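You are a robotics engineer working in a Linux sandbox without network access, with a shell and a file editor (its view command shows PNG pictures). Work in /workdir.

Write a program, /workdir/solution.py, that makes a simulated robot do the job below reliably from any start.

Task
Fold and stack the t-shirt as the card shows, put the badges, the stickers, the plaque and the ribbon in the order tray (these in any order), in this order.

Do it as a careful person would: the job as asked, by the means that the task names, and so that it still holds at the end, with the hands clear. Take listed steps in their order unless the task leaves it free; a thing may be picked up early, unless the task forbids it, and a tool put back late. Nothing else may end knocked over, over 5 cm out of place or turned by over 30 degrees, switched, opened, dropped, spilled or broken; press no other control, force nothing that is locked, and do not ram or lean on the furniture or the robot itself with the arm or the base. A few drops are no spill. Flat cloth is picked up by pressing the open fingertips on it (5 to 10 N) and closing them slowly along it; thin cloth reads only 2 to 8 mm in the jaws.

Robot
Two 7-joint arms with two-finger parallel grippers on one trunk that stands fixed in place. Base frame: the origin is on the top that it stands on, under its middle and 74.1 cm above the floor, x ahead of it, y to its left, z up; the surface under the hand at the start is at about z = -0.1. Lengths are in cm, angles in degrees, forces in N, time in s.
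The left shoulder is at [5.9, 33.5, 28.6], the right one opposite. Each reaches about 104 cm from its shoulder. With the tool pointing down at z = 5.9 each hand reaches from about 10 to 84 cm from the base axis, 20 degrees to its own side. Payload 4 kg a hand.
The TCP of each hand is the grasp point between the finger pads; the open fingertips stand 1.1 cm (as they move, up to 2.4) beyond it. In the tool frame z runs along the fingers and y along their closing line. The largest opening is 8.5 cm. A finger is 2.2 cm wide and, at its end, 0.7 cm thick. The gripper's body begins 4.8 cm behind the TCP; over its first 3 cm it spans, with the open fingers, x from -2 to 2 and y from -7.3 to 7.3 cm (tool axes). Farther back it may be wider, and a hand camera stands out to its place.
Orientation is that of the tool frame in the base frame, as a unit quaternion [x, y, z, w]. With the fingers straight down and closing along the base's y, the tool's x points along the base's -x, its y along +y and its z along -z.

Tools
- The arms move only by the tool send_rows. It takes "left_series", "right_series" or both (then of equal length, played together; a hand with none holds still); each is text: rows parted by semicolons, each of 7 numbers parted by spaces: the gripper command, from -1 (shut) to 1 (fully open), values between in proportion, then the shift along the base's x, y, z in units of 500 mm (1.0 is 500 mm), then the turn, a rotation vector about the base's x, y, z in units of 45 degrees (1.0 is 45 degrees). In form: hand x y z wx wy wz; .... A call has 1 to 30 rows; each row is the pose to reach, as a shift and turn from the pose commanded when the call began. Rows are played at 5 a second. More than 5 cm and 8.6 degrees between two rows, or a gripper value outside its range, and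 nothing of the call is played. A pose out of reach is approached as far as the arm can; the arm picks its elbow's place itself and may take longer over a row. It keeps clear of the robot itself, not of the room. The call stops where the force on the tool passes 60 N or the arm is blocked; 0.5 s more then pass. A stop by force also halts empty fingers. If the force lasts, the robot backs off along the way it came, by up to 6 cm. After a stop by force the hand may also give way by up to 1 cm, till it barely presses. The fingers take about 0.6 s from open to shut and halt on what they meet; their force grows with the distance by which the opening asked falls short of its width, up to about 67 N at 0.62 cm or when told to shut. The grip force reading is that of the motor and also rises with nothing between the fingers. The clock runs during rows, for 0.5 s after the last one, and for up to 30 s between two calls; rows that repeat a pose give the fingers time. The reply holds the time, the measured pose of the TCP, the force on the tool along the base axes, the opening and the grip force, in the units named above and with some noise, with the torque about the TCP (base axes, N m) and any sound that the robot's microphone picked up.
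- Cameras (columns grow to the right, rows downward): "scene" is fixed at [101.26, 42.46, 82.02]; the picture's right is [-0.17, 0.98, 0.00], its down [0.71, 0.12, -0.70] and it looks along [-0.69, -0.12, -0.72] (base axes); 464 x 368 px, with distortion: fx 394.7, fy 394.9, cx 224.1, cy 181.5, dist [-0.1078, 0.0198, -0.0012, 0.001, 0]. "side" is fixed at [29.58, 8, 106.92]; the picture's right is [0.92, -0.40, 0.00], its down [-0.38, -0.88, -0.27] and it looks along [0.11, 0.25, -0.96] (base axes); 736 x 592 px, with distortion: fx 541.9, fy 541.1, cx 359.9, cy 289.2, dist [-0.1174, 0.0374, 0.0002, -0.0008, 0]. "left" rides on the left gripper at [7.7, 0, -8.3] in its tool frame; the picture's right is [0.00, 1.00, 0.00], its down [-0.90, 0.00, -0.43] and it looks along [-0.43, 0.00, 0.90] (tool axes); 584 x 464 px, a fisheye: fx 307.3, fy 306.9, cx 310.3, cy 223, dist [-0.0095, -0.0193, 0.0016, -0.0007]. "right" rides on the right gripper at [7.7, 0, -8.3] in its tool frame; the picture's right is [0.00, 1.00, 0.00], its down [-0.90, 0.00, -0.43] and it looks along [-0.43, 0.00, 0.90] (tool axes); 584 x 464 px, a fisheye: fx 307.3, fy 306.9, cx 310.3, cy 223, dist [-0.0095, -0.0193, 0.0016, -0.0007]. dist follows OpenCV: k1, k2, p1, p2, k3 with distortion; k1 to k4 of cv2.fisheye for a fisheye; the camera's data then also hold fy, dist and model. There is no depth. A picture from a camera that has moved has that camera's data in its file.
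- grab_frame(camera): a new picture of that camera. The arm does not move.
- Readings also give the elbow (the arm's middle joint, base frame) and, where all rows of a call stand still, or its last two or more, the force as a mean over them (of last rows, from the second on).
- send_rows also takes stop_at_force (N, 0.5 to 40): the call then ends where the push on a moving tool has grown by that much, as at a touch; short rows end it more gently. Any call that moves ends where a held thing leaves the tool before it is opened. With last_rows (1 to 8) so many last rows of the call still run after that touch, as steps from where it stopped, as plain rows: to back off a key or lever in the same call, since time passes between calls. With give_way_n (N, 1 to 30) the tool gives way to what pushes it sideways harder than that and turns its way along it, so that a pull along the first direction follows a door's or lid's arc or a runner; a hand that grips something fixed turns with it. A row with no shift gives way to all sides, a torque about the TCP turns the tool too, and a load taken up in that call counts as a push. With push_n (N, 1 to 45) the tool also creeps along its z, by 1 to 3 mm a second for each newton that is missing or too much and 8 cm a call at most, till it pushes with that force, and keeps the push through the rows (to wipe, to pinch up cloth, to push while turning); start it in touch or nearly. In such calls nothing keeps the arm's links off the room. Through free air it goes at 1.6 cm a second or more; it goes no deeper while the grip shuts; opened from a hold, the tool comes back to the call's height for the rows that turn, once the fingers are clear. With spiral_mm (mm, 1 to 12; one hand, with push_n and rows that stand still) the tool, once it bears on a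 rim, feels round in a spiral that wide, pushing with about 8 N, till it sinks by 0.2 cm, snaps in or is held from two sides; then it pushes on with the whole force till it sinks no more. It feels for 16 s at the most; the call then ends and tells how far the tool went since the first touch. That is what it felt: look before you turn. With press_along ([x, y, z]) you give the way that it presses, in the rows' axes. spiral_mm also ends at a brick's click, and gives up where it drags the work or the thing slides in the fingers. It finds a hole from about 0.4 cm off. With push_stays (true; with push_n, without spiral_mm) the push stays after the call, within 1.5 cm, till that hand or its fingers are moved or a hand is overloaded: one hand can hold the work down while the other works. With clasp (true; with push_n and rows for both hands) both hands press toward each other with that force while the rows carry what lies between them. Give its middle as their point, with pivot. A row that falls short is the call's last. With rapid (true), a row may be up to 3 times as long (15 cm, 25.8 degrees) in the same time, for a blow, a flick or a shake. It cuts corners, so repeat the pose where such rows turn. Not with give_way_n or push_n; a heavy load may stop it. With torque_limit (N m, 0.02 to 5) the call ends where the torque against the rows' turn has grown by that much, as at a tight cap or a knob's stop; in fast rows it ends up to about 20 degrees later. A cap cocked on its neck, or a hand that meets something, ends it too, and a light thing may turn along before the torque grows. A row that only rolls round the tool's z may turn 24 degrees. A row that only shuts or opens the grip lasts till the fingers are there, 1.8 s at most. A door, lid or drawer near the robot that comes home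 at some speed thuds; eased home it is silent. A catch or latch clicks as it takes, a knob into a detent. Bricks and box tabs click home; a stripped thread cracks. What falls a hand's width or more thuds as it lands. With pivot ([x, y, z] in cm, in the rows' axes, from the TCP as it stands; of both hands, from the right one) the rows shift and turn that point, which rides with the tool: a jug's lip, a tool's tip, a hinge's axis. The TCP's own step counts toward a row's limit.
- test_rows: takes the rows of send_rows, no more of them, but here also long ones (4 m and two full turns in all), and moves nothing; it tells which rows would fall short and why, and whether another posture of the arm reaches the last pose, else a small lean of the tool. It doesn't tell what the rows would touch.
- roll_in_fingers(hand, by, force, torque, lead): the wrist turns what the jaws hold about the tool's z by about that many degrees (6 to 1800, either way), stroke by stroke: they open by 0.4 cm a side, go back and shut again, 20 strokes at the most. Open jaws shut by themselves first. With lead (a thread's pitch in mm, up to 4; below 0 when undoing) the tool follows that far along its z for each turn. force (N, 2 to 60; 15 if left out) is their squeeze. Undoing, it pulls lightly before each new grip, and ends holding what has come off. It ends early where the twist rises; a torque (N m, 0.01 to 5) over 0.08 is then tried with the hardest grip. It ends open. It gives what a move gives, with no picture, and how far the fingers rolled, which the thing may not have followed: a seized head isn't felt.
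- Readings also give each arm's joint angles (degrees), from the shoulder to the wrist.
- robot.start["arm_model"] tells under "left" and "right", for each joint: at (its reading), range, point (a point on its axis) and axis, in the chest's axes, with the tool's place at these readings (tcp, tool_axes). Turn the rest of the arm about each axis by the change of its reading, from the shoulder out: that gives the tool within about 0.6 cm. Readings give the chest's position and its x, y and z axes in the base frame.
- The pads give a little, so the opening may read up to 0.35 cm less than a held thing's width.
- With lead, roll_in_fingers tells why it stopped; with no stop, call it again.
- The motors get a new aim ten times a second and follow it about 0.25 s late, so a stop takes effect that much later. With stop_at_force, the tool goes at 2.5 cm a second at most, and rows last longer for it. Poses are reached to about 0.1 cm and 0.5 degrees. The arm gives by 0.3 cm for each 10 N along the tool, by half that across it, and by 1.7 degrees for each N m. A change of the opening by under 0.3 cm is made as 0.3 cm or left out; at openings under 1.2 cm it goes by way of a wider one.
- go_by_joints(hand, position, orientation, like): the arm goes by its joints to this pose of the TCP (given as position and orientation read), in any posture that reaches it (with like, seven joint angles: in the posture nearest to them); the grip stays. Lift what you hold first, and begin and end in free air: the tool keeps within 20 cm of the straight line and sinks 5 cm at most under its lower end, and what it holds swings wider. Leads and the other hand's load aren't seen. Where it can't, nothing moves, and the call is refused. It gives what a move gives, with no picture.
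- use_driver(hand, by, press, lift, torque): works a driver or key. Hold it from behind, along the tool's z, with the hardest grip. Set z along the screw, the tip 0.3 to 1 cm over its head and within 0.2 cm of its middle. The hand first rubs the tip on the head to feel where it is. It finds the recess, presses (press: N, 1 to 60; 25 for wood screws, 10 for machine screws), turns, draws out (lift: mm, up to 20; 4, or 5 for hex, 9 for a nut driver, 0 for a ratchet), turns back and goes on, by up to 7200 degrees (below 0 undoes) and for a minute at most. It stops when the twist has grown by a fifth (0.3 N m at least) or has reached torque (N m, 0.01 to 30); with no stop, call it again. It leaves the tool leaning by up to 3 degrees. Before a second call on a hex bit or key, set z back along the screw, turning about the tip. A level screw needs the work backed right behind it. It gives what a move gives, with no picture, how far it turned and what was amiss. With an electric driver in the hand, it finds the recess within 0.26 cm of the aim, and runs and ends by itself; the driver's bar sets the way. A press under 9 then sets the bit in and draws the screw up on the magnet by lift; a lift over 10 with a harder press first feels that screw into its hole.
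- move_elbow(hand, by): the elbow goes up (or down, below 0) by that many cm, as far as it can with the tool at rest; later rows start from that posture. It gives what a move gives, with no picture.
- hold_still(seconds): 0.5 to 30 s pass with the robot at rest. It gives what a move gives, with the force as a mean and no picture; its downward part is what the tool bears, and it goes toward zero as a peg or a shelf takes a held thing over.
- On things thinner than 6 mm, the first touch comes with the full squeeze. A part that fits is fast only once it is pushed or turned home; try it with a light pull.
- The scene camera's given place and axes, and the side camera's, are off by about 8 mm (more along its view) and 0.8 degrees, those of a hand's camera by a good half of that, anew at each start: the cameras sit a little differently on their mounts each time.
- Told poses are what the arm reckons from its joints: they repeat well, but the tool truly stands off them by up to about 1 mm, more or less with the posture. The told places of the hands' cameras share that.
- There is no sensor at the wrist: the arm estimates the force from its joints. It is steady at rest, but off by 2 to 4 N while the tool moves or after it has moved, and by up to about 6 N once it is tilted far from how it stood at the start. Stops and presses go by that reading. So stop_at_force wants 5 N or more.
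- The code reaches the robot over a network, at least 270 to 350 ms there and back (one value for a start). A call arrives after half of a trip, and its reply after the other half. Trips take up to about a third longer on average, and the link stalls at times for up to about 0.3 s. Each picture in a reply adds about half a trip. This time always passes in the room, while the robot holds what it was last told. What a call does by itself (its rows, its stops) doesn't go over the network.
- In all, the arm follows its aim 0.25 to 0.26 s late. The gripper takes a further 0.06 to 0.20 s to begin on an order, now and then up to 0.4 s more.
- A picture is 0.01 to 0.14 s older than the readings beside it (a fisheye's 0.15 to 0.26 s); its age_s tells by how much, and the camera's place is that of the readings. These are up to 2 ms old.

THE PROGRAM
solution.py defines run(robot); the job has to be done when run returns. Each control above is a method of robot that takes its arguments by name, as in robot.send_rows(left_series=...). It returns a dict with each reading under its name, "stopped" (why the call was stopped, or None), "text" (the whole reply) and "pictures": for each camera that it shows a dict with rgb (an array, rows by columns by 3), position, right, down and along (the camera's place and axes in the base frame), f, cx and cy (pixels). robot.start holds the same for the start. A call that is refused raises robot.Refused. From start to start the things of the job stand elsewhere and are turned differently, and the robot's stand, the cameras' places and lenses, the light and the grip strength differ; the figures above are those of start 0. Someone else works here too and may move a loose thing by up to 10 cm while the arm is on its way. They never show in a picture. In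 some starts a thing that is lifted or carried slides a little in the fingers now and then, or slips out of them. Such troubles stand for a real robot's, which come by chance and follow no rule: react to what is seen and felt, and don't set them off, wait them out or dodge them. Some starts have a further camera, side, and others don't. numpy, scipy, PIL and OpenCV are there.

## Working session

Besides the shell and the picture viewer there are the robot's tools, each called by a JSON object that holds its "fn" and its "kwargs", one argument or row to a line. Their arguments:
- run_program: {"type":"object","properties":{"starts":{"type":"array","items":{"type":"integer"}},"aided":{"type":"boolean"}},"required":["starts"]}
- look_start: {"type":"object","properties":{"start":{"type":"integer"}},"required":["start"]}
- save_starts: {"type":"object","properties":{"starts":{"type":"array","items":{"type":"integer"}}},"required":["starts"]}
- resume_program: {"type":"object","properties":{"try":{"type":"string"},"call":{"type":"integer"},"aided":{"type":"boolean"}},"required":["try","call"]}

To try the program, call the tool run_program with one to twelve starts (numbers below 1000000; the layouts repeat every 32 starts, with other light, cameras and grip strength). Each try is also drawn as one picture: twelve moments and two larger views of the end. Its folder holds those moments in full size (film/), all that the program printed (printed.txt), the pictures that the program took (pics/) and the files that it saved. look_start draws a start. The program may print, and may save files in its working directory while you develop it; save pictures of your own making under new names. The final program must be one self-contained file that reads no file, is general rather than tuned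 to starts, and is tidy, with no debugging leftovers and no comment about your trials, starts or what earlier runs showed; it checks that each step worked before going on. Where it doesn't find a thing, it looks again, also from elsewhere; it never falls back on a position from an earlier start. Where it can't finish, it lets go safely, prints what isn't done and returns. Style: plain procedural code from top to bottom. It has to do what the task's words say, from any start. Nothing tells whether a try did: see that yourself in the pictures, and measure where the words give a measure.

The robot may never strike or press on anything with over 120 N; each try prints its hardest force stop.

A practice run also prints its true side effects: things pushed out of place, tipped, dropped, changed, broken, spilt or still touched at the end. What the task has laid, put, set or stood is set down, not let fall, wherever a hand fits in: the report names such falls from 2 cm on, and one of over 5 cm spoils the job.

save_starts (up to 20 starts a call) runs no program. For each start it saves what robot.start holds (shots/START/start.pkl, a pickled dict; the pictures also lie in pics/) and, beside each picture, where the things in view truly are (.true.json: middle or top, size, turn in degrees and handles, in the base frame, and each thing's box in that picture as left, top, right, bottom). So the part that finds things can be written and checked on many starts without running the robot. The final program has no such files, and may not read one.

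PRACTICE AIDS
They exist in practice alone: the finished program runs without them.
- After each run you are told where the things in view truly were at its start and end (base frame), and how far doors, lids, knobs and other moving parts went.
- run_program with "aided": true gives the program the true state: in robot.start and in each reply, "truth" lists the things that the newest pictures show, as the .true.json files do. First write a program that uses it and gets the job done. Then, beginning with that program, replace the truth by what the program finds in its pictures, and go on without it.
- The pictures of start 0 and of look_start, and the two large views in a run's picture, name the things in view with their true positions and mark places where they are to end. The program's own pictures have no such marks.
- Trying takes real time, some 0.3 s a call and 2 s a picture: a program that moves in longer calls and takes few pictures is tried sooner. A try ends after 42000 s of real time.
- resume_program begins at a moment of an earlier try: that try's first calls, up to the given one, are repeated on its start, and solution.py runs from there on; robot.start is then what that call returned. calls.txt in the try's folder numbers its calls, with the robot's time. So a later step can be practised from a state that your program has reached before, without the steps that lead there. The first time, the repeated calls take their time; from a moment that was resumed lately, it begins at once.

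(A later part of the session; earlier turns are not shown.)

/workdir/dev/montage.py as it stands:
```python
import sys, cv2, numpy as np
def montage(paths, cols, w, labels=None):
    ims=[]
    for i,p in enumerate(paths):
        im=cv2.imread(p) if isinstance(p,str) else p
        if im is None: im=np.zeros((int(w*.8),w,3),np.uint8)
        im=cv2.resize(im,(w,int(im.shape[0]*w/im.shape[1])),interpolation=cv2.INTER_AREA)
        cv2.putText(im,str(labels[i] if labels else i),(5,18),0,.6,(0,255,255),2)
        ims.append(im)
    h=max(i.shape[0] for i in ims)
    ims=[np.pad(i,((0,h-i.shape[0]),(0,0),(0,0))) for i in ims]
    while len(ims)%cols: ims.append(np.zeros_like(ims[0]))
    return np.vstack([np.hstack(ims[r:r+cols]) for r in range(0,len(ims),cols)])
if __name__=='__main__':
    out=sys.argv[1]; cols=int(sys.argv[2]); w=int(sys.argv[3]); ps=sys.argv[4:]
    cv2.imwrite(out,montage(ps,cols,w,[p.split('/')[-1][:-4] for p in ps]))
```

```bash
cd /workdir/dev; cat p4.py
```

```text
# ---------------------------------------------------------------- strokes with the cloth

def pinch_stations(spot, inward):
    """The inner finger is set on the spot and stays there, while the outer one scoops the cloth up against it."""
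    middle, closing = spot - 2 * inward, heading(inward)
    return [station(on_table(middle, HOVER + 1), closing, twist=25, tilt=25), station(on_table(middle), closing, twist=12, tilt=15, level=True)]


def laying_tracks(spots, inwards, drawn_in, ends, way, hang, lean, drag=0.0, last_height=0.8, beyond=3.0):
    """The hands pinch the cloth at spots, lift it (moving by drawn_in) till it hangs free, carry it over and lay it
    down along way, so that they finish at ends."""
    spots, ends = on_table(np.array(spots)), np.array(ends)
    turn = wrap(heading(ends[1] - ends[0]) - heading(spots[1] - spots[0]) if len(spots) == 2 else heading(way) - heading(inwards[0]))
    lifted, ready = spots.mean(0) + drawn_in, ends.mean(0) - way * (hang + drag) + UP * (hang + 4.5)
    lifted[2] = ready[2]
    over = (lifted + ready) / 2 + 1.5 * UP
    over[0] = max(over[0], 30 * min(np.linalg.norm(ready - lifted) / 40, 1))
    path = [(spots.mean(0) + (lifted - spots.mean(0)) * [0.3, 0.3, 0.45], 0, 0, 0), (lifted, 0.15, 1, 0), (over, 0.6, 1, 0), (ready, 1, 1, 0)]
    for back, height, share in ((hang + drag - 0.5, hang - 2, 0), (0.47 * hang, 0.44 * hang, 0.5), (1, last_height + 1.2, 1), (0, last_height, 1),
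                                (-beyond, last_height + 1.5, 1), (0, HOVER + 1, 0.7)):
        path.append((ends.mean(0) - way * back + UP * height, 1, 1, share))
    tracks = []
    for spot, end, inward in zip(spots, ends, inwards):
        tracks.append(pinch_stations(spot, inward))
        first, last = spot - spots.mean(0), end - ends.mean(0)
        for middle, turned, spread, share in path:
            span = np.linalg.norm(first) + spread * (np.linalg.norm(last) - np.linalg.norm(first))
            tip = middle + span * toward(heading(first) + turned * turn)
            tracks[-1].append(station(tip, heading(inward) + turned * turn, way * lean * share, 50 - 25 * share, 50 - 20 * share))
    return tracks


def folding_tracks(spots, ends, rise, last_height):
    """Two hands pinch the cloth at spots and take it over to ends in an arc."""
    tracks = []
    for spot, end in zip(spots, ends):
        way = (end - spot) * [1, 1, 0]
        arc = [on_table(spot + way * along, last_height + np.linalg.norm(way) * rise * up)
               for along, up in ((0.12, 0.55), (0.4, 1), (0.72, 0.8), (0.95, 0.25), (1, 0))]
        arc += [on_table(end + 3 * unit(way), height) for height in (last_height + 1.5, HOVER + 1)]
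        tracks.append(pinch_stations(spot, unit(way)) + [station(tip, heading(way), twist=22, tilt=25) for tip in arc])
    return tracks


def shake_out_tracks(tips, hem, forwards):
    """The sleeves stick out of the heap on both sides. The shirt hangs a little askew from them."""
    across = unit((tips[1] - tips[0]) * [1, 1, 0])
    ends = hem + np.array([(22.7, 16.4), (28.4, -19.2)]) @ [forwards, right_of(forwards)]
    way = right_of(unit(ends[1] - ends[0]))
    return laying_tracks([tips[0] + 4.2 * across, tips[1] - 3.9 * across], [across, -across], 0 * UP, ends, way, 29.5, 0)


def hem_lift_tracks(corners, inward, hem, forwards, length):
    """The first corner is to become the right one."""
    across = unit(corners[1] - corners[0])
    inward = unit(inward - across * (inward @ across))
    spots = [corners[0] + 2 * inward + 1.5 * across, corners[1] + 2 * inward - 1.5 * across]
    ends = [hem + 1.7 * forwards + right_of(forwards) * sign * (np.linalg.norm(spots[1] - spots[0]) - 1) for sign in (0.5, -0.5)]
    return laying_tracks(spots, [inward] * 2, 18 * inward, ends, -forwards, length - 2, 15, 1.5)


def side_fold_tracks(sleeve, corner, hem, forwards, width):
    outward = right_of(forwards) * np.sign((corner - hem) @ right_of(forwards))
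    spots = [sleeve - 2.8 * outward, corner - 2 * outward + 1.6 * forwards]
    ends = [spot - 2 * outward * ((spot - hem) @ outward - crease) for spot, crease in zip(spots, (width / 2 - 0.2, width / 2 - 0.5))]
    return folding_tracks(spots, ends, 0.36, 0.7)


def hem_fold_tracks(corners, collar, forwards):
    """The first corner is the right one."""
    side = right_of(forwards)
    spots = [corner + 2.2 * forwards - 2 * sign * side for corner, sign in zip(corners, (1, -1))]
    ends = [collar - HEM_SHORT * forwards + side * sign * ((spots[0] - spots[1]) @ side) for sign in (0.5, -0.5)]
    return folding_tracks(spots, ends, 0.42, 1.3)


HEM_SHORT, GRIP_IN, GRIP_HALF, GRIP_OPEN, STACK_LEAN, STACK_DRAG, STACK_END, BEYOND = 3.8, 4.2, 6.8, 4.0, 30, 0.0, 1.6, 5


def stacking_tracks(fold, forwards, length, pile):
    """Takes the packet by both shoulders and lays it down the other way up, fold on fold with the pile."""
    hang = length - GRIP_IN
    spots = [fold + hang * forwards + GRIP_HALF * sign * right_of(forwards) for sign in (1, -1)]
    ends = [pile["fold"] + UP * pile["height"] + hang * pile["forwards"] - GRIP_HALF * sign * right_of(pile["forwards"]) for sign in (1, -1)]
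    return laying_tracks(spots, [-forwards] * 2, -0.7 * hang * forwards, ends, pile["forwards"], hang, STACK_LEAN, STACK_DRAG, STACK_END, BEYOND)


def seated(pose, opening, by=0 * UP):
    """A step of a way at which the lower fingertip, not the middle between the tips, is at the pose's height."""
    return shifted(pose, by + UP * (abs(pose[2, 0]) + abs(pose[2, 1]) * (opening / 2 + 0.5))), opening


def holding(hand):
    return now["reply"][hand + "_width"] > 0.06


def carry_cloth(robot, tracks, opening, pace):
    """Runs a stroke. Returns False, with the cloth left where it lay, if a hand has not got hold of it."""
    stroke = plan(tracks)
    print("stroke cost %.1f" % stroke["cost"], stroke["index"], *[np.degrees(np.arccos(-stroke["poses"][h][stroke["marks"], 2, 2])).round() for h in stroke["poses"]])
    move(robot, {hand: [(now["pose"][hand], opening)] for hand in stroke["poses"]})
    get_ready(robot, stroke)
    first, ready, last, cleared = stroke["marks"][[1, -7, -3, -2]]
    pinch, give_up, carry, release = {}, {}, {}, {}
    for hand, poses in stroke["poses"].items():
        wished = toward(tracks[stroke["index"][hand]][1][3])
        inward = poses[first, :3, 1] * np.sign(poses[first, :3, 1] @ wished) * [1, 1, 0]
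        closing = [(opening, 1.3), (opening, -0.12), (opening, -0.15), (0.72 * opening, -0.15), (1.3, -0.12), (0, -0.09), (0, -0.05), (0, 0), (0, 1.2)]
        pinch[hand] = [seated(poses[first], width, 2 * wished + UP * height - inward * width / 2) for width, height in [(opening, 5)] + closing]
        give_up[hand] = [pinch[hand][1], pinch[hand][0], (poses[0], opening)]
        carry[hand] = [seated(pose, 0) for pose in poses[first + 1:last + 1]]
        away = unit((poses[cleared] - poses[last])[:3, 3] * [1, 1, 0])
        release[hand] = [seated(poses[last], 2, away * along + UP * up) for along, up in ((0.1, 0), (0.5, 0), (1, 0.1))]
        release[hand] += [seated(poses[cleared], 2), (poses[-1], 2)]
    move(robot, pinch)
    show("pinched")
    if not all(map(holding, pinch)):
        move(robot, give_up)
        return False
    move(robot, {hand: way[:ready - first] for hand, way in carry.items()}, pace)
    show("ready")
    move(robot, {hand: way[ready - first:] for hand, way in carry.items()}, pace)
    show("carried")
    move(robot, release, [4, 4, 4, 1.5, 4.5])
    return True


# ---------------------------------------------------------------- the shirt

def print_on(views, outline, height):
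    """The points within an outline of cloth that show the print's yellow or orange, and those that show its white."""
    grid = grid_about(on_table(outline.mean(0), height), toward(0), 30, 0.2)
    (yellow, green), seen = shares(views, grid, [YELLOWISH, GREEN])
    within = seen & (distance_from(outline, grid) < -1)
    return grid[within & (yellow > 0.5)], grid[within & (yellow + green < 0.3)]


def measure_pile(robot):
    views = look_at(robot, "pile", 25)
    middle, forwards, length, width = box_of(things["pile"])
    logo, letters = print_on(views, things["pile"], 3.3)
    if min(len(logo), len(letters)) < 50:
        raise Trouble("the print on the pile is not to be seen")
    forwards = max((forwards, -forwards, right_of(forwards), -right_of(forwards)), key=lambda way: way @ (logo.mean(0) - letters.mean(0)))
    length, width = np.ptp(things["pile"] @ forwards), np.ptp(things["pile"] @ right_of(forwards))
    return {"fold": middle - forwards * length / 2, "forwards": forwards, "length": length, "width": width, "height": 3.7, "logo": logo.mean(0)}


def best_place(edge, pinched, strokes_at):
    """Finds the middle of the hem and the direction of the collar for which the shirt lies on bare table and the strokes
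    are easy. Its right edge and the spots that will be pinched there are given along and across from the hem's middle."""
    cells = grid_about(on_table(35 * toward(0)), toward(0), 80, 1)
    leeway = leeway_on_table(cells)
    middles = cells[(leeway > 12) & (cells[..., 0] > 10)]
    levels = np.linspace(0, edge[-1][0], 25)
    cloth = np.array([(level, share * np.interp(level, *edge.T)) for level in levels for share in np.linspace(-1, 1, 5 if level else 15)])
    options = []
    for forwards in toward(heading(room["back"]) + np.arange(0, 360, 10)):
        hems = middles - levels.mean() * forwards

        def lack(points, wanted):
            covered = hems[:, None] + points @ [forwards, right_of(forwards)] - cells[0, 0]
            return np.maximum(wanted - ndimage.map_coordinates(leeway, [covered[..., 0], -covered[..., 1]], order=1, cval=-9), 0)

        crowded = 0.3 * lack(cloth, 4).max(1) ** 3
        guess = crowded + 0.12 * (lack(np.r_[pinched, np.multiply(pinched, [1, -1])], 10) ** 2).sum(1)
        guess += np.linalg.norm(middles - 38 * toward(0), axis=1) / 10
        for _ in range(3):
            k = np.argmin(guess)
            options.append((guess[k], crowded[k], hems[k], forwards))
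            guess[np.linalg.norm(hems - hems[k], axis=1) < 3] = np.inf
    best = (80, None, None); n = 0
    for guess, crowded, hem, forwards in sorted(options, key=lambda option: option[0])[:60]:
        strokes = list(strokes_at(hem, forwards))
        costs = np.zeros(len(strokes))
        for finely, k in itertools.product((False, True), range(len(strokes))):
            if crowded + costs.sum() < best[0] - 1:
                costs[k] = plan(strokes[k], finely=finely)["cost"]; n += 1
        if crowded + costs.sum() < best[0] - 1:
            best, bp = (crowded + costs.sum(), hem, forwards), np.r_[guess, crowded, costs]
    if best[1] is None:
        raise Trouble("there is no room to lay out the shirt")
    print("place %.1f" % best[0], best[1], ((heading(best[2]) - heading(room["back"])) % 360).round(), np.array(bp), n)
    return best[1:]


def hem_corners_at(hem, forwards, width):
    return [hem + right_of(forwards) * width * sign for sign in (0.5, -0.5)]


def folding_place(pile, lying=None):
    length, width = 2 * pile["length"], pile["width"]

    def strokes_at(hem, forwards):
        yield stacking_tracks(hem + forwards * length / 2, forwards, length / 2, pile)
        corners = hem_corners_at(hem, forwards, 1.7 * width)
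        yield hem_lift_tracks(*(lying or (corners, forwards)), hem, forwards, length)
        for corner in corners:
            yield side_fold_tracks(hem + 1.45 * (corner - hem) + 0.7 * length * forwards, corner, hem, forwards, width)
        yield hem_fold_tracks(hem_corners_at(hem, forwards, width), hem + length * forwards, forwards)

    edge = np.array([(0, 0.87), (0.58, 0.87), (0.66, 1.18), (0.85, 1.05), (1, 0.3)]) * [length, width]
    return best_place(edge, [(1, 0.82 * width), (0.7 * length, 1.1 * width)], strokes_at)


def shaking_place(tips, hem, forwards, pile):
    length, width = 2 * pile["length"], pile["width"]

    def strokes_at(at, way):
        yield hem_lift_tracks(hem_corners_at(at, way, 1.7 * width), way, hem, forwards, length)
        yield shake_out_tracks(tips, at, way)

    return best_place(np.array([(0, 0.87), (0.5, 0.87), (0.66, 1.1)]) * [length, width], [(1, 0.82 * width)], strokes_at)


def sleeve_tips(heap):
    apart = np.linalg.norm(heap[:, None] - heap, axis=-1)
    return sorted(heap[list(np.unravel_index(apart.argmax(), apart.shape))], key=lambda tip: tip @ right_of(room["back"]))


def extreme(outline, way):
    """Where an outline reaches farthest in a direction."""
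    reach = outline @ unit(way)
    return on_table(outline[reach > reach.max() - 0.25].mean(0))


def hem_corners(forwards):
    return [extreme(things["shirt"], sign * right_of(forwards) - forwards) for sign in (1, -1)]


def expect_shirt(hem, forwards, start, end, width):
    things["shirt"] = np.array([corner + forwards * along for corner in hem_corners_at(hem, forwards, width) for along in (start, end)])


def body_axis(outline, forwards, start, end):
    """A point on the middle line between the side edges, level with the outline's near end, and that line's direction."""
    along, across = outline @ forwards, outline @ right_of(forwards)
    levels = along.min() + np.linspace(start, end, 12)
    middles = [(band.min() + band.max()) / 2 for band in (across[np.abs(along - level) < 0.5] for level in levels)]
    line = np.polyfit(levels, middles, 1)
    point = on_table(along.min() * forwards + np.polyval(line, along.min()) * right_of(forwards))
    return point, unit(forwards + line[0] * right_of(forwards))


def fold_shirt(robot, views):
    things["shirt"] = trace(views, "shirt")[0]
    heap = things["shirt"]
    pile = measure_pile(robot)
    print(pile)
    length, width = 2 * pile["length"], pile["width"]
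    hem, forwards = folding_place(pile)
    tips = sleeve_tips(heap)
    at, way = shaking_place(tips, hem, forwards, pile)
    if not carry_cloth(robot, shake_out_tracks(tips, at, way), 4, 4):
        raise Trouble("missed")
    expect_shirt(at, way, 0, 32, 44)
    keep("lay1", look_at(robot, "shirt", 38), at, way)
    corners = hem_corners(way)
    inward = way
    if plan(hem_lift_tracks(corners, inward, hem, forwards, length))["cost"] > 10:
        hem, forwards = folding_place(pile, (corners, inward))
    print("hem", corners, np.linalg.norm(corners[0] - corners[1]))
    if not carry_cloth(robot, hem_lift_tracks(corners, inward, hem, forwards, length), 3, 3.8):
        raise Trouble("missed")
    expect_shirt(hem, forwards, 0, length, 42)
    keep("lay2", look_at(robot, "shirt", 42), hem, forwards)
    hem, forwards = body_axis(things["shirt"], forwards, 4, 20)
    print("axis", hem, heading(forwards), np.ptp(things["shirt"] @ forwards))
    for k, sign in enumerate((1, -1)):
        outline = things["shirt"]
        sleeve = extreme(outline[(outline - hem) @ forwards > length / 2], sign * right_of(forwards))
        if not carry_cloth(robot, side_fold_tracks(sleeve, hem_corners(forwards)[k], hem, forwards, width), 3.3, 3):
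            raise Trouble("missed")
        keep("side", look_at(robot, "shirt", 38), hem, forwards)
    hem, forwards = body_axis(things["shirt"], forwards, 3, length - 6)
    collar = hem + forwards * ((things["shirt"] - hem) @ forwards).max()
    if not carry_cloth(robot, hem_fold_tracks(hem_corners(forwards), collar, forwards), 3.5, 3):
        raise Trouble("missed")
    expect_shirt(hem, forwards, length / 2, length, width)
    keep("hem", look_at(robot, "shirt", 25, FOUR_SIDES, 0.9), hem, forwards)
    fold, forwards = body_axis(things["shirt"], forwards, 3, 17)
    size = ((things["shirt"] - fold) @ forwards).max()
    print("packet", fold, heading(forwards), size, np.ptp(things["shirt"] @ right_of(forwards)))
    if not carry_cloth(robot, stacking_tracks(fold, forwards, size, pile), GRIP_OPEN, 3):
        raise Trouble("missed")
    keep("end", look_at(robot, "pile", 27, FOUR_SIDES, 4.8), pile["fold"] - 11 * pile["forwards"], pile["forwards"])
```

```bash
cd /workdir/dev; cat e12.py dbg.py; cat km.py kv.py
```

```text
VAR = {0: (4.2, 5, 30, 0, 1.6, 5), 1: (5, 6, 30, 0, 1.6, 5), 13: (5, 4, 30, 0, 1.6, 5), 26: (3.5, 4.2, 30, 0, 1.6, 4), 10: (4.2, 5, 45, 0, 1.2, 5), 19: (4.2, 5, 15, 0, 1.6, 5),
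       8: (4.2, 5, 30, 2, 1.6, 5), 16: (4.2, 5, 30, 0, 2.6, 5), 20: (4.2, 5, 30, -1, 2.1, 3), 9: (4.2, 5, 30, 0, 1.6, 5), 2: (4.2, 5, 55, 0, 1.8, 5), 14: (6, 4, 30, 0, 2.1, 5)}
GRIP_IN, GRIP_OPEN, STACK_LEAN, STACK_DRAG, STACK_END, BEYOND = VAR[NUM % 32]
def run2(robot):
    print(VAR[NUM % 32])
    read_arms(robot.start); take_in(robot.start, {})
    views = survey(robot); show('surveyed')
    feel_table(robot)
    fold_shirt(robot, views)
    cv2.imwrite('s_end.png', robot.grab_frame(camera='scene')['pictures']['scene']['rgb'][..., ::-1])
import re, os, time, builtins, pickle
NUM = int(re.findall(r'start(\d+)', os.getcwd())[-1]) if 'start' in os.getcwd() else 0
LOG = open('log.txt', 'w'); T0 = time.time()
np.set_printoptions(precision=1, suppress=True, linewidth=170)
def print(*a, **k):
    builtins.print(*a, file=LOG, flush=True)
def show(tag=''):
    r = now['reply']
    print(f"[{time.time()-T0:.0f}s t={r['time']}] {tag}", *[f"{h[0]}: {measured_pose(h)[:3, 3]} Fz{r[h+'_ft_force'][2]} w{r[h+'_width']}" for h in HANDS], (r.get('stopped') or '')[:70])
    if tag in ('ready', 'carried') and len(KEPT) == 5: cv2.imwrite(f's_{tag}.png', ROBOT.grab_frame(camera='scene')['pictures']['scene']['rgb'][..., ::-1])
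    if tag.startswith('TROUBLE'): print(*[now['joints'][h] for h in HANDS], re.findall(r'\(row.*?\)', r['text'])[:2])
def tee(r):
    for t in r.get('truth', []):
        if t['name'] == 'green t-shirt': return t
_go = go
def go(robot, hand, joints, splits=2):
    t, q = now['reply']['time'], now['joints'][hand]
    _go(robot, hand, joints, splits)
    e = np.abs(now['joints'][hand] - joints).max()
    if VERBOSE or e > 6 or splits < 2: print('     go', hand, splits, 'by %.0f in %.1f s, off %.1f' % (np.abs(joints - q).max(), now['reply']['time'] - t, e))
VERBOSE = False
KEPT = []
def keep(tag, views, at, way):
    out = things.get({'end': 'pile', 'tray': 'tray'}.get(tag, 'shirt'))
    m = at + 22 * way; m[2] = room['table'] + {'end': 4.5, 'tray': 2.5}.get(tag, .5); g = grid_about(m, way, 28, .14)
    im = np.zeros(g.shape, 'uint8')
    for v in views[::-1]:
        px = pixels_of(v, g).astype('f'); ok = cv2.remap(v['clear'], px, None, 0) > 0
        im[ok] = cv2.remap(v['rgb'], px, None, 1)[ok]
    im = im[::-1, :, ::-1].copy()
    for p in out[::4]: cv2.circle(im, (int(((p - m) @ right_of(way) + 28) / .14), int((28 - (p - m) @ way) / .14)), 0, (255, 255, 255), -1)
    cv2.imwrite(f'k{len(KEPT):02d}_{tag}.png', im)
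    KEPT.append(dict(tag=tag, views=[{k: x for k, x in v.items() if k not in ('hsv', 'grey')} for v in views], at=at, way=way, things=dict(things), room=dict(room), mounts=dict(mounts), time=now['reply']['time']))
    pickle.dump(KEPT, open('kept.pkl', 'wb'))
    show(f'{tag} {len(views)} views'); t = tee(views[-1])
    if t: print('    truth', {k: v for k, v in t.items() if k not in ('name', 'box')})
def snap(robot, hand):
    r = robot.grab_frame(camera=hand)
    return dict(view_of(r['pictures'][hand], hand), rgb=r['pictures'][hand]['rgb'], truth=r.get('truth', []))
def run(robot):
    import traceback
    global ROBOT; ROBOT = robot
    try: run2(robot)
    except Trouble as e: show('TROUBLE ' + str(e))
    except Exception: print(traceback.format_exc())
import sys,glob,cv2,numpy as np
from montage import montage
# km.py run width cols pattern starts...
r,w,cols,pat=sys.argv[1],int(sys.argv[2]),int(sys.argv[3]),sys.argv[4]; ims=[];L=[]
SS=sys.argv[5:] or sorted((d.split('start')[-1] for d in glob.glob(f'/workdir/runs/{r}_start*')),key=int)
for s in SS:
    fs=sorted(f for p in pat.split(',') for f in glob.glob(f'/workdir/runs/{r}_start{s}/k*{p}*.png'))
    if cols<0: fs=(fs+['x']*20)[:-cols]
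    for f in fs: ims.append(cv2.imread(f) if f!='x' else np.zeros((10,10,3),'uint8')); L.append(s+' '+f.split('/')[-1][1:-4])
cv2.imwrite('a.png',montage(ims,abs(cols),w,L))
exec(open('off.py').read())
def kept(r,s):
    import os
    f=f'/workdir/runs/{r}_start{s}/kept.pkl'
    return pickle.load(open(f if os.path.exists(f) else f.replace('runs','data'),'rb'))
def use(k): things.clear(); things.update(k['things']); room.update(k['room']); mounts.update(k['mounts'])
def pic(k,half=14,z=1,j=0,mid=None,n=420):
    use(k); m=box_of(things['pile' if k['tag']=='end' else 'shirt'])[0] if mid is None else mid
    g=grid_about(on_table(m,z),k['way'],half,2*half/n); im=orth(k['views'][j],g)
    G=im[...,1].astype('f'); c=np.median(G[n//3:2*n//3,n//3:2*n//3]); return np.clip((im*(130/c)-60)*1.8,0,255).astype('uint8')
```

```bash
cd /workdir; for d in runs/016_start*; do b=$(basename $d); mkdir -p data/$b; cp $d/kept.pkl $d/log.txt $d/calls.txt data/$b/ 2>/dev/null; done; for s in 0 1 2 10 13 14; do echo == $s; head -1 runs/016_start$s/log.txt; sed -n '/^packet/,$p' runs/016_start$s/log.txt | cut -c1-260; done; echo; echo == 8; cat runs/016_start8/log.txt | cut -c1-250; echo == 9; tail -8 runs/016_start9/log.txt | cut -c1-250; df -h /workdir | tail -1
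```

```text
== 0
(4.2, 5, 30, 0, 1.6, 5)
packet [27.1  6.8 -0.1] -135.6996270012856 22.03955514638838 18.730983245695377
stroke cost 2.8 {'left': 1, 'right': 0} [ 8. 14. 10. 10. 10. 19. 18. 18. 19. 20. 19. 21.] [ 9.  2.  8.  7. 11. 15. 11. 15. 31. 34. 30. 24.]
[1406s t=431.9] pinched l: [ 19.1 -10.6   1.3] Fz-1.2 w0.36 r: [ 9.6 -0.8  1.2] Fz1.4 w0.48 
[1513s t=440.1] ready l: [69.3 18.9 26.2] Fz-0.5 w0.32 r: [59.7  9.2 26.2] Fz-0.1 w0.48 
[1584s t=444.6] carried l: [56.6 31.5  5.5] Fz-0.1 w0.32 r: [47.1 21.8  5.5] Fz1.2 w0.48 
[1656s t=467.6] end 4 views l: [56.9 21.6 27. ] Fz0.2 w8.52 r: [ 45.9 -13.4  21.5] Fz1.9 w8.52 
    truth {'centre': [62.4, 21.9, 5.1], 'corners': [[66.8, 11.7, 5.3], [73.1, 23.0, 1.1], [56.1, 33.7, 4.8], [44.0, 21.5, 3.7]], 'top_z': 9.2, 'own_corners': [[47.5, 24.0, 6.8], [53.6, 29.4, 6.9], [61.8, 17.7, 5.2], [64.2, 24.2, 6.4]], 'lies_open': 0.3, 'neck'
== 1
(5, 6, 30, 0, 1.6, 5)
packet [ 23.9 -17.2  -0. ] -39.69448201182269 22.388894593123187 19.939429241498907
stroke cost 3.3 {'left': 1, 'right': 0} [11. 11.  9. 16. 33. 74. 72. 66. 62. 65. 62. 62.] [ 6.  4.  5.  7.  4. 11. 14.  7. 14. 19. 18. 18.]
[1207s t=351.3] pinched l: [ 41.7 -23.1   1.4] Fz1.7 w0.37 r: [ 32.9 -33.6   1.2] Fz2.4 w0.4 
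[1375s t=360.4] ready l: [ 32.  -66.1  26.2] Fz0.9 w0.37 r: [ 21.3 -57.7  25.7] Fz2.3 w0.4 
[1456s t=364.6] carried l: [ 42.7 -52.4   5.8] Fz0.4 w0.37 r: [ 31.9 -44.    5.6] Fz3.0 w0.4 
[1515s t=391.5] end 4 views l: [40.5  4.9 21.4] Fz0.0 w8.53 r: [ 33.2 -53.5  27. ] Fz1.7 w8.53 
    truth {'centre': [34.9, -58.7, 5.3], 'corners': [[24.3, -62.5, 5.8], [44.5, -67.6, 3.3], [46.2, -50.1, 3.9], [30.9, -40.6, 4.5]], 'top_z': 9.7, 'own_corners': [[34.4, -44.0, 4.9], [40.8, -49.3, 5.4], [30.3, -56.9, 6.9], [34.3, -59.3, 4.7]], 'lies_open': 0.
== 2
(4.2, 5, 55, 0, 1.8, 5)
packet [24.1 -3.  -0.4] -72.17442124209744 22.32056445875124 19.03920511639227
stroke cost 1.2 {'left': 0, 'right': 1} [ 4.  0.  3.  2. 16. 49. 46. 40. 43. 43. 44. 41.] [ 5.  1.  2.  8.  0.  8. 11. 27. 49. 50. 46. 40.]
[1235s t=362.8] pinched l: [ 23.2 -22.3   0.9] Fz1.5 w0.35 r: [ 36.2 -18.2   0.8] Fz0.3 w0.43 
[1388s t=372.0] ready l: [ 19.8 -57.2  26.7] Fz0.3 w0.35 r: [ 29.3 -66.9  26. ] Fz-0.9 w0.39 
[1474s t=376.5] carried l: [ 32.8 -44.6   5.5] Fz0.0 w0.35 r: [ 42.3 -54.2   5.5] Fz5.5 w0.35 
[1528s t=399.4] end 4 views l: [40.5  4.9 21.5] Fz1.0 w8.5 r: [ 32.3 -54.5  26.6] Fz0.6 w8.46 
    truth {'centre': [29.6, -49.5, 3.7], 'corners': [[18.8, -55.3, 4.5], [37.0, -62.7, 4.9], [38.2, -37.7, 0.2], [19.7, -37.1, 0.2]], 'top_z': 7.3, 'own_corners': [[36.8, -46.6, 6.3], [40.2, -50.0, 5.0], [27.8, -45.5, 2.4], [23.5, -46.6, -0.3]], 'lies_open': 0
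== 10
(4.2, 5, 45, 0, 1.2, 5)
packet [ 28.9 -10.   -0.1] 129.23679416441863 22.166137088619877 19.92286975310494
stroke cost 2.8 {'left': 0, 'right': 1} [ 7.  9.  9. 13. 19. 68. 65. 58. 57. 56. 54. 58.] [10.  6. 11. 15.  5. 21. 20. 25. 41. 43. 41. 32.]
[1300s t=382.3] pinched l: [22.8  8.3  1.3] Fz0.1 w0.45 r: [12.3 -0.4  1.2] Fz0.3 w0.45 
[1446s t=391.9] ready l: [ 24.1 -64.4  26.9] Fz0.3 w0.45 r: [ 32.5 -75.1  26.4] Fz-0.9 w0.45 
[1544s t=396.8] carried l: [ 37.9 -53.2   5.5] Fz1.5 w0.45 r: [ 46.5 -63.7   5.1] Fz-1.7 w0.45 
[1605s t=423.6] end 4 views l: [ 15.1 -10.5  21.5] Fz1.1 w8.51 r: [ 36.7 -63.   26.9] Fz0.2 w8.48 
    truth {'centre': [31.7, -59.6, 4.2], 'corners': [[15.4, -56.2, 0.4], [33.9, -71.6, 5.2], [48.5, -63.0, 4.4], [29.6, -45.5, 0.7]], 'top_z': 10.3, 'own_corners': [[41.7, -53.6, 6.2], [44.8, -59.5, 5.9], [29.6, -52.4, 1.9], [24.1, -58.8, 1.7]], 'lies_open': 0
== 13
(5, 4, 30, 0, 1.6, 5)
packet [23.8 -6.  -0.3] 64.899341924117 22.05443511230009 19.672618780362477
stroke cost 1.5 {'left': 0, 'right': 1} [ 8.  8. 12. 14. 18. 45. 45. 43. 44. 43. 41. 44.] [ 8.  8.  5. 19.  3. 16. 17. 18. 23. 25. 23. 19.]
[1265s t=390.8] pinched l: [37.2  6.5  1.1] Fz1.5 w0.53 r: [24.9 12.3  1. ] Fz-0.8 w0.53 
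[1412s t=400.4] ready l: [ 17.5 -50.3  25.7] Fz1.8 w0.48 r: [ 27.4 -59.6  25.2] Fz0.0 w0.31 
[1487s t=404.4] carried l: [ 29.2 -37.8   5.5] Fz1.9 w0.48 r: [ 39.1 -47.1   5.3] Fz-0.1 w0.31 
     go right 2 by 31 in 2.4 s, off 6.5
[1539s t=425.8] end 4 views l: [40.5  4.9 21.5] Fz1.3 w8.52 r: [ 29.7 -47.1  26.7] Fz-0.6 w8.47 
    truth {'centre': [28.6, -52.7, 4.6], 'corners': [[17.3, -55.0, 2.8], [28.2, -65.0, 0.2], [41.7, -46.1, 5.0], [29.1, -34.2, 3.8]], 'top_z': 8.5, 'own_corners': [[32.6, -38.2, 5.6], [37.6, -45.2, 6.5], [26.4, -50.4, 6.7], [28.6, -54.8, 7.9]], 'lies_open': 0.
== 14
(6, 4, 30, 0, 2.1, 5)
packet [ 22.4 -16.6  -0. ] -33.74855791787027 21.99299257167443 19.719411820907823
stroke cost 3.1 {'left': 1, 'right': 0} [ 2.  3.  3.  4. 29. 73. 70. 62. 56. 55. 49. 54.] [ 2.  1.  1.  4.  1. 11. 11.  3.  0.  0.  6.  8.]
[1363s t=478.2] pinched l: [ 39.5 -19.9   1.2] Fz1.8 w0.76 r: [ 31.9 -31.1   1.2] Fz1.5 w0.44 
[1503s t=487.8] ready l: [ 29.7 -66.3  24.8] Fz-1.6 w0.65 r: [ 19.2 -57.6  24.4] Fz1.2 w0.44 
[1558s t=492.0] carried l: [ 39.9 -54.1   6.4] Fz-0.2 w0.65 r: [ 29.5 -45.4   5.8] Fz2.1 w0.44 
[1611s t=517.5] end 4 views l: [40.5  4.9 21.4] Fz0.5 w8.47 r: [ 31.4 -53.7  26.9] Fz0.4 w8.51 
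    truth {'centre': [31.8, -59.8, 4.9], 'corners': [[22.2, -63.2, 2.3], [35.6, -71.5, 0.7], [42.9, -52.0, 5.0], [26.9, -44.0, 4.8]], 'top_z': 8.8, 'own_corners': [[22.5, -47.2, 3.1], [37.1, -55.0, 7.3], [28.2, -59.6, 6.2], [31.9, -64.3, 7.8]], 'lies_open': 0.

== 8
(4.2, 5, 30, 2, 1.6, 5)
[41s t=29.1] surveyed l: [30.  -7.5 36. ] Fz-4.7 w8.51 r: [ 30.  -45.5  36. ] Fz-1.2 w8.51 
touch left [28.02999039713835, -3.2232107768114897, -0.32999039713834755] [0.0028288429952125736, 4.00119235532178e-06] -1.0 stopped in row 19 (left hand): the force on the tool changed by as much as was asked; the commanded pose now lies on the row'
[65s t=59.4] TROUBLE the print on the pile is not to be seen l: [28.  -3.2 16. ] Fz-3.7 w8.48 r: [ 36.5 -62.1  24.7] Fz-1.4 w8.51 
[  60.4   23.     2.5  101.8   -1.2   55.1 -147.5] [-26.2  17.9  25.1  93.2  -9.2  70.8 -69.4] []
== 9
[1027s t=291.6] carried l: [21.4  3.7  0.6] Fz0.7 w0.36 r: [ 19.8 -26.1   0.8] Fz1.9 w0.25 
     go right 2 by 55 in 3.3 s, off 27.0
     go right 2 by 35 in 3.3 s, off 10.7
[1087s t=342.7] side 4 views l: [25.  28.5 22.6] Fz-1.3 w8.51 r: [15.4 -5.2 37.8] Fz-0.2 w8.51 
    truth {'centre': [17.9, -4.8, 0.4], 'corners': [[1.0, -22.5, 0.4], [24.8, -29.1, 0.0], [33.3, 10.7, 0.2], [5.6, 12.2, 1.0]], 'top_z': 3.3, 'own_corners': [[19.0, -27.4, 1.3], [0.8, -21.6, 0.0], [5.5, 5.6, 0.5], [20.3, 4.2, 0.6]], 'lies_open': 0.7
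stroke cost 414.3 {'left': 0, 'right': 1} [16.  5.  4.  1.  1.  0.  1.  1.  1.] [77. 27. 29. 30. 32. 33. 33. 29. 15.]
[1089s t=345.5] TROUBLE the arms cannot reach there l: [25.  28.5 22.6] Fz-1.3 w3.29 r: [15.4 -5.2 37.8] Fz0.0 w3.33 
[  11.6  -11.8   -0.8  127.8   -0.4   64.2 -119.2] [  56.6   -2.8  -12.    91.8   -1.9   90.8 -159.6] []
/dev/vda        252G  5.4G   76G   7% /
```

```bash
cd /workdir/dev; python km.py 016 300 6 hem,end 0 1 2 10 13 14 16 19 20; cat montage.py
```

```text
import sys, cv2, numpy as np
def montage(paths, cols, w, labels=None):
    ims=[]
    for i,p in enumerate(paths):
        im=cv2.imread(p) if isinstance(p,str) else p
        if im is None: im=np.zeros((int(w*.8),w,3),np.uint8)
        im=cv2.resize(im,(w,int(im.shape[0]*w/im.shape[1])),interpolation=cv2.INTER_AREA)
        cv2.putText(im,str(labels[i] if labels else i),(5,18),0,.6,(0,255,255),2)
        ims.append(im)
    h=max(i.shape[0] for i in ims)
    ims=[np.pad(i,((0,h-i.shape[0]),(0,0),(0,0))) for i in ims]
    while len(ims)%cols: ims.append(np.zeros_like(ims[0]))
    return np.vstack([np.hstack(ims[r:r+cols]) for r in range(0,len(ims),cols)])
if __name__=='__main__':
    out=sys.argv[1]; cols=int(sys.argv[2]); w=int(sys.argv[3]); ps=sys.argv[4:]
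    cv2.imwrite(out,montage(ps,cols,w,[p.split('/')[-1][:-4] for p in ps]))
```

View /workdir/dev/a.png

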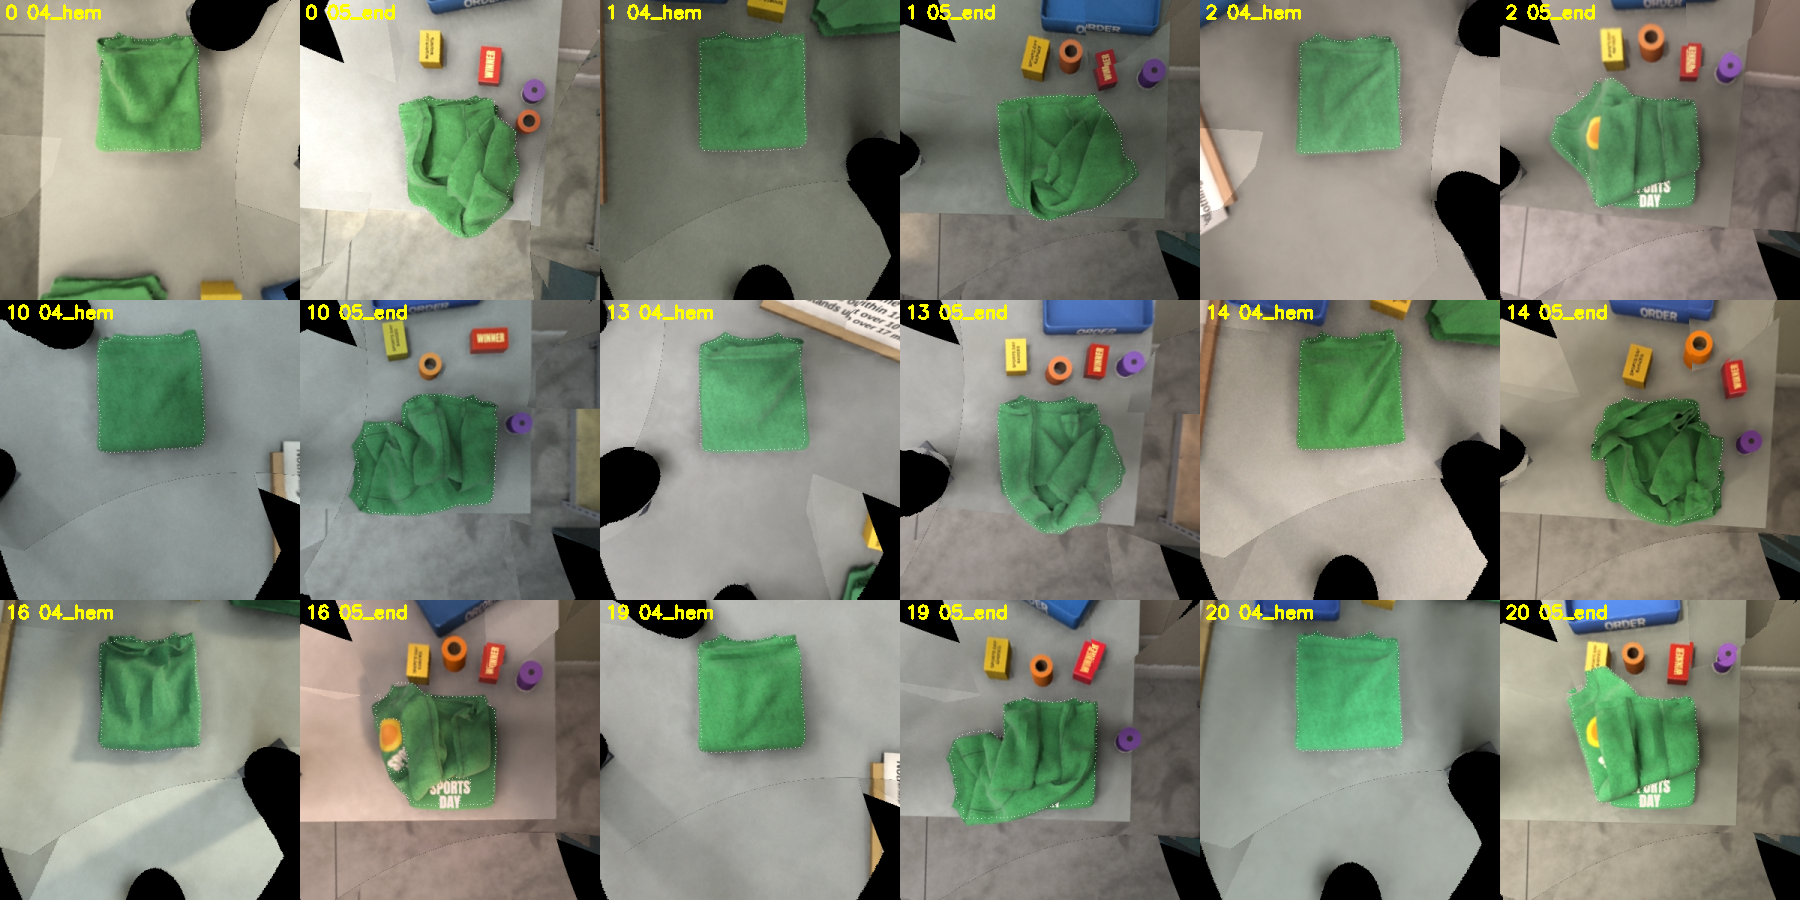

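```bash
cd /workdir/dev; python - <<'E'
from montage import montage
import cv2
ps=[f'/workdir/runs/016_start{s}/s_{t}.png' for s in (0,1,10,13) for t in ('ready','carried')]
cv2.imwrite('a.png',montage(ps,4,464,[p[18:-4] for p in ps]))
E
cat e10.py | head -70
```

```text
VAR = {0: ('collar', 4.2, 5, 30, 0, 1.6), 1: ('collar', 3.4, 3.5, 30, 0, 1.6), 4: ('collar', 4.2, 4, 30, 1.5, 1.6), 13: ('collar', 4.2, 4, 45, 0, 1.2), 28: ('collar', 4.2, 4, 15, 0, 1.6), 18: ('collar', 4.2, 4, 30, 0, 1.6),
       26: ('collar', 5, 6, 30, 0, 1.6), 10: ('fold2', 2.2, 3.5, 30, 2, 1.6),
       19: ('fold1', 2.5, 4, 30, 3, 1.6), 21: ('corner1', 3.2, 4.5, 30, 2, 1.6), 25: ('side1', 2.5, 4, 30, 2, 1.6), 11: ('collar1', 4.2, 4, 30, 2, 1.6)}
KIND, GRIP_IN, GRIP_OPEN, STACK_LEAN, STACK_DRAG, STACK_END = VAR[NUM % 32]
def stacking_tracks(fold, forwards, length, pile):
    w, d = pile['width'] / 2 - .2, GRIP_IN
    spots, inward, hang = {'collar': ([(length - d, 6.5), (length - d, -6.5)], (-1, 0), length - d), 'fold2': ([(d, 7), (d, -7)], (1, 0), length - d),
        'side2': ([(2, w - d), (length - 4, w - d)], (0, -1), 2 * w - d), 'fold1': ([(d, 0)], (1, 0), length - d), 'collar1': ([(length - d, 0)], (-1, 0), length - d),
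        'corner1': ([(.75 * d, w - .66 * d)], (.75, -.66), 27 - d), 'side1': ([(length / 2, w - d)], (0, -1), 2 * w - d)}[KIND]
    A, B = np.array([forwards, right_of(forwards)]), np.array([pile['forwards'], -right_of(pile['forwards'])])
    return laying_tracks(fold + spots @ A, [inward @ A] * len(spots), 0.7 * hang * (inward @ A), pile['fold'] + UP * pile['height'] + spots @ B, -(inward @ B), hang, STACK_LEAN, STACK_DRAG, STACK_END)
def run2(robot):
    print(VAR[NUM % 32])
    read_arms(robot.start); take_in(robot.start, {})
    views = survey(robot); show('surveyed')
    feel_table(robot)
    fold_shirt(robot, views)
    robot.grab_frame(camera='scene')
    if NUM % 32 == 11: fill_tray(robot)
```

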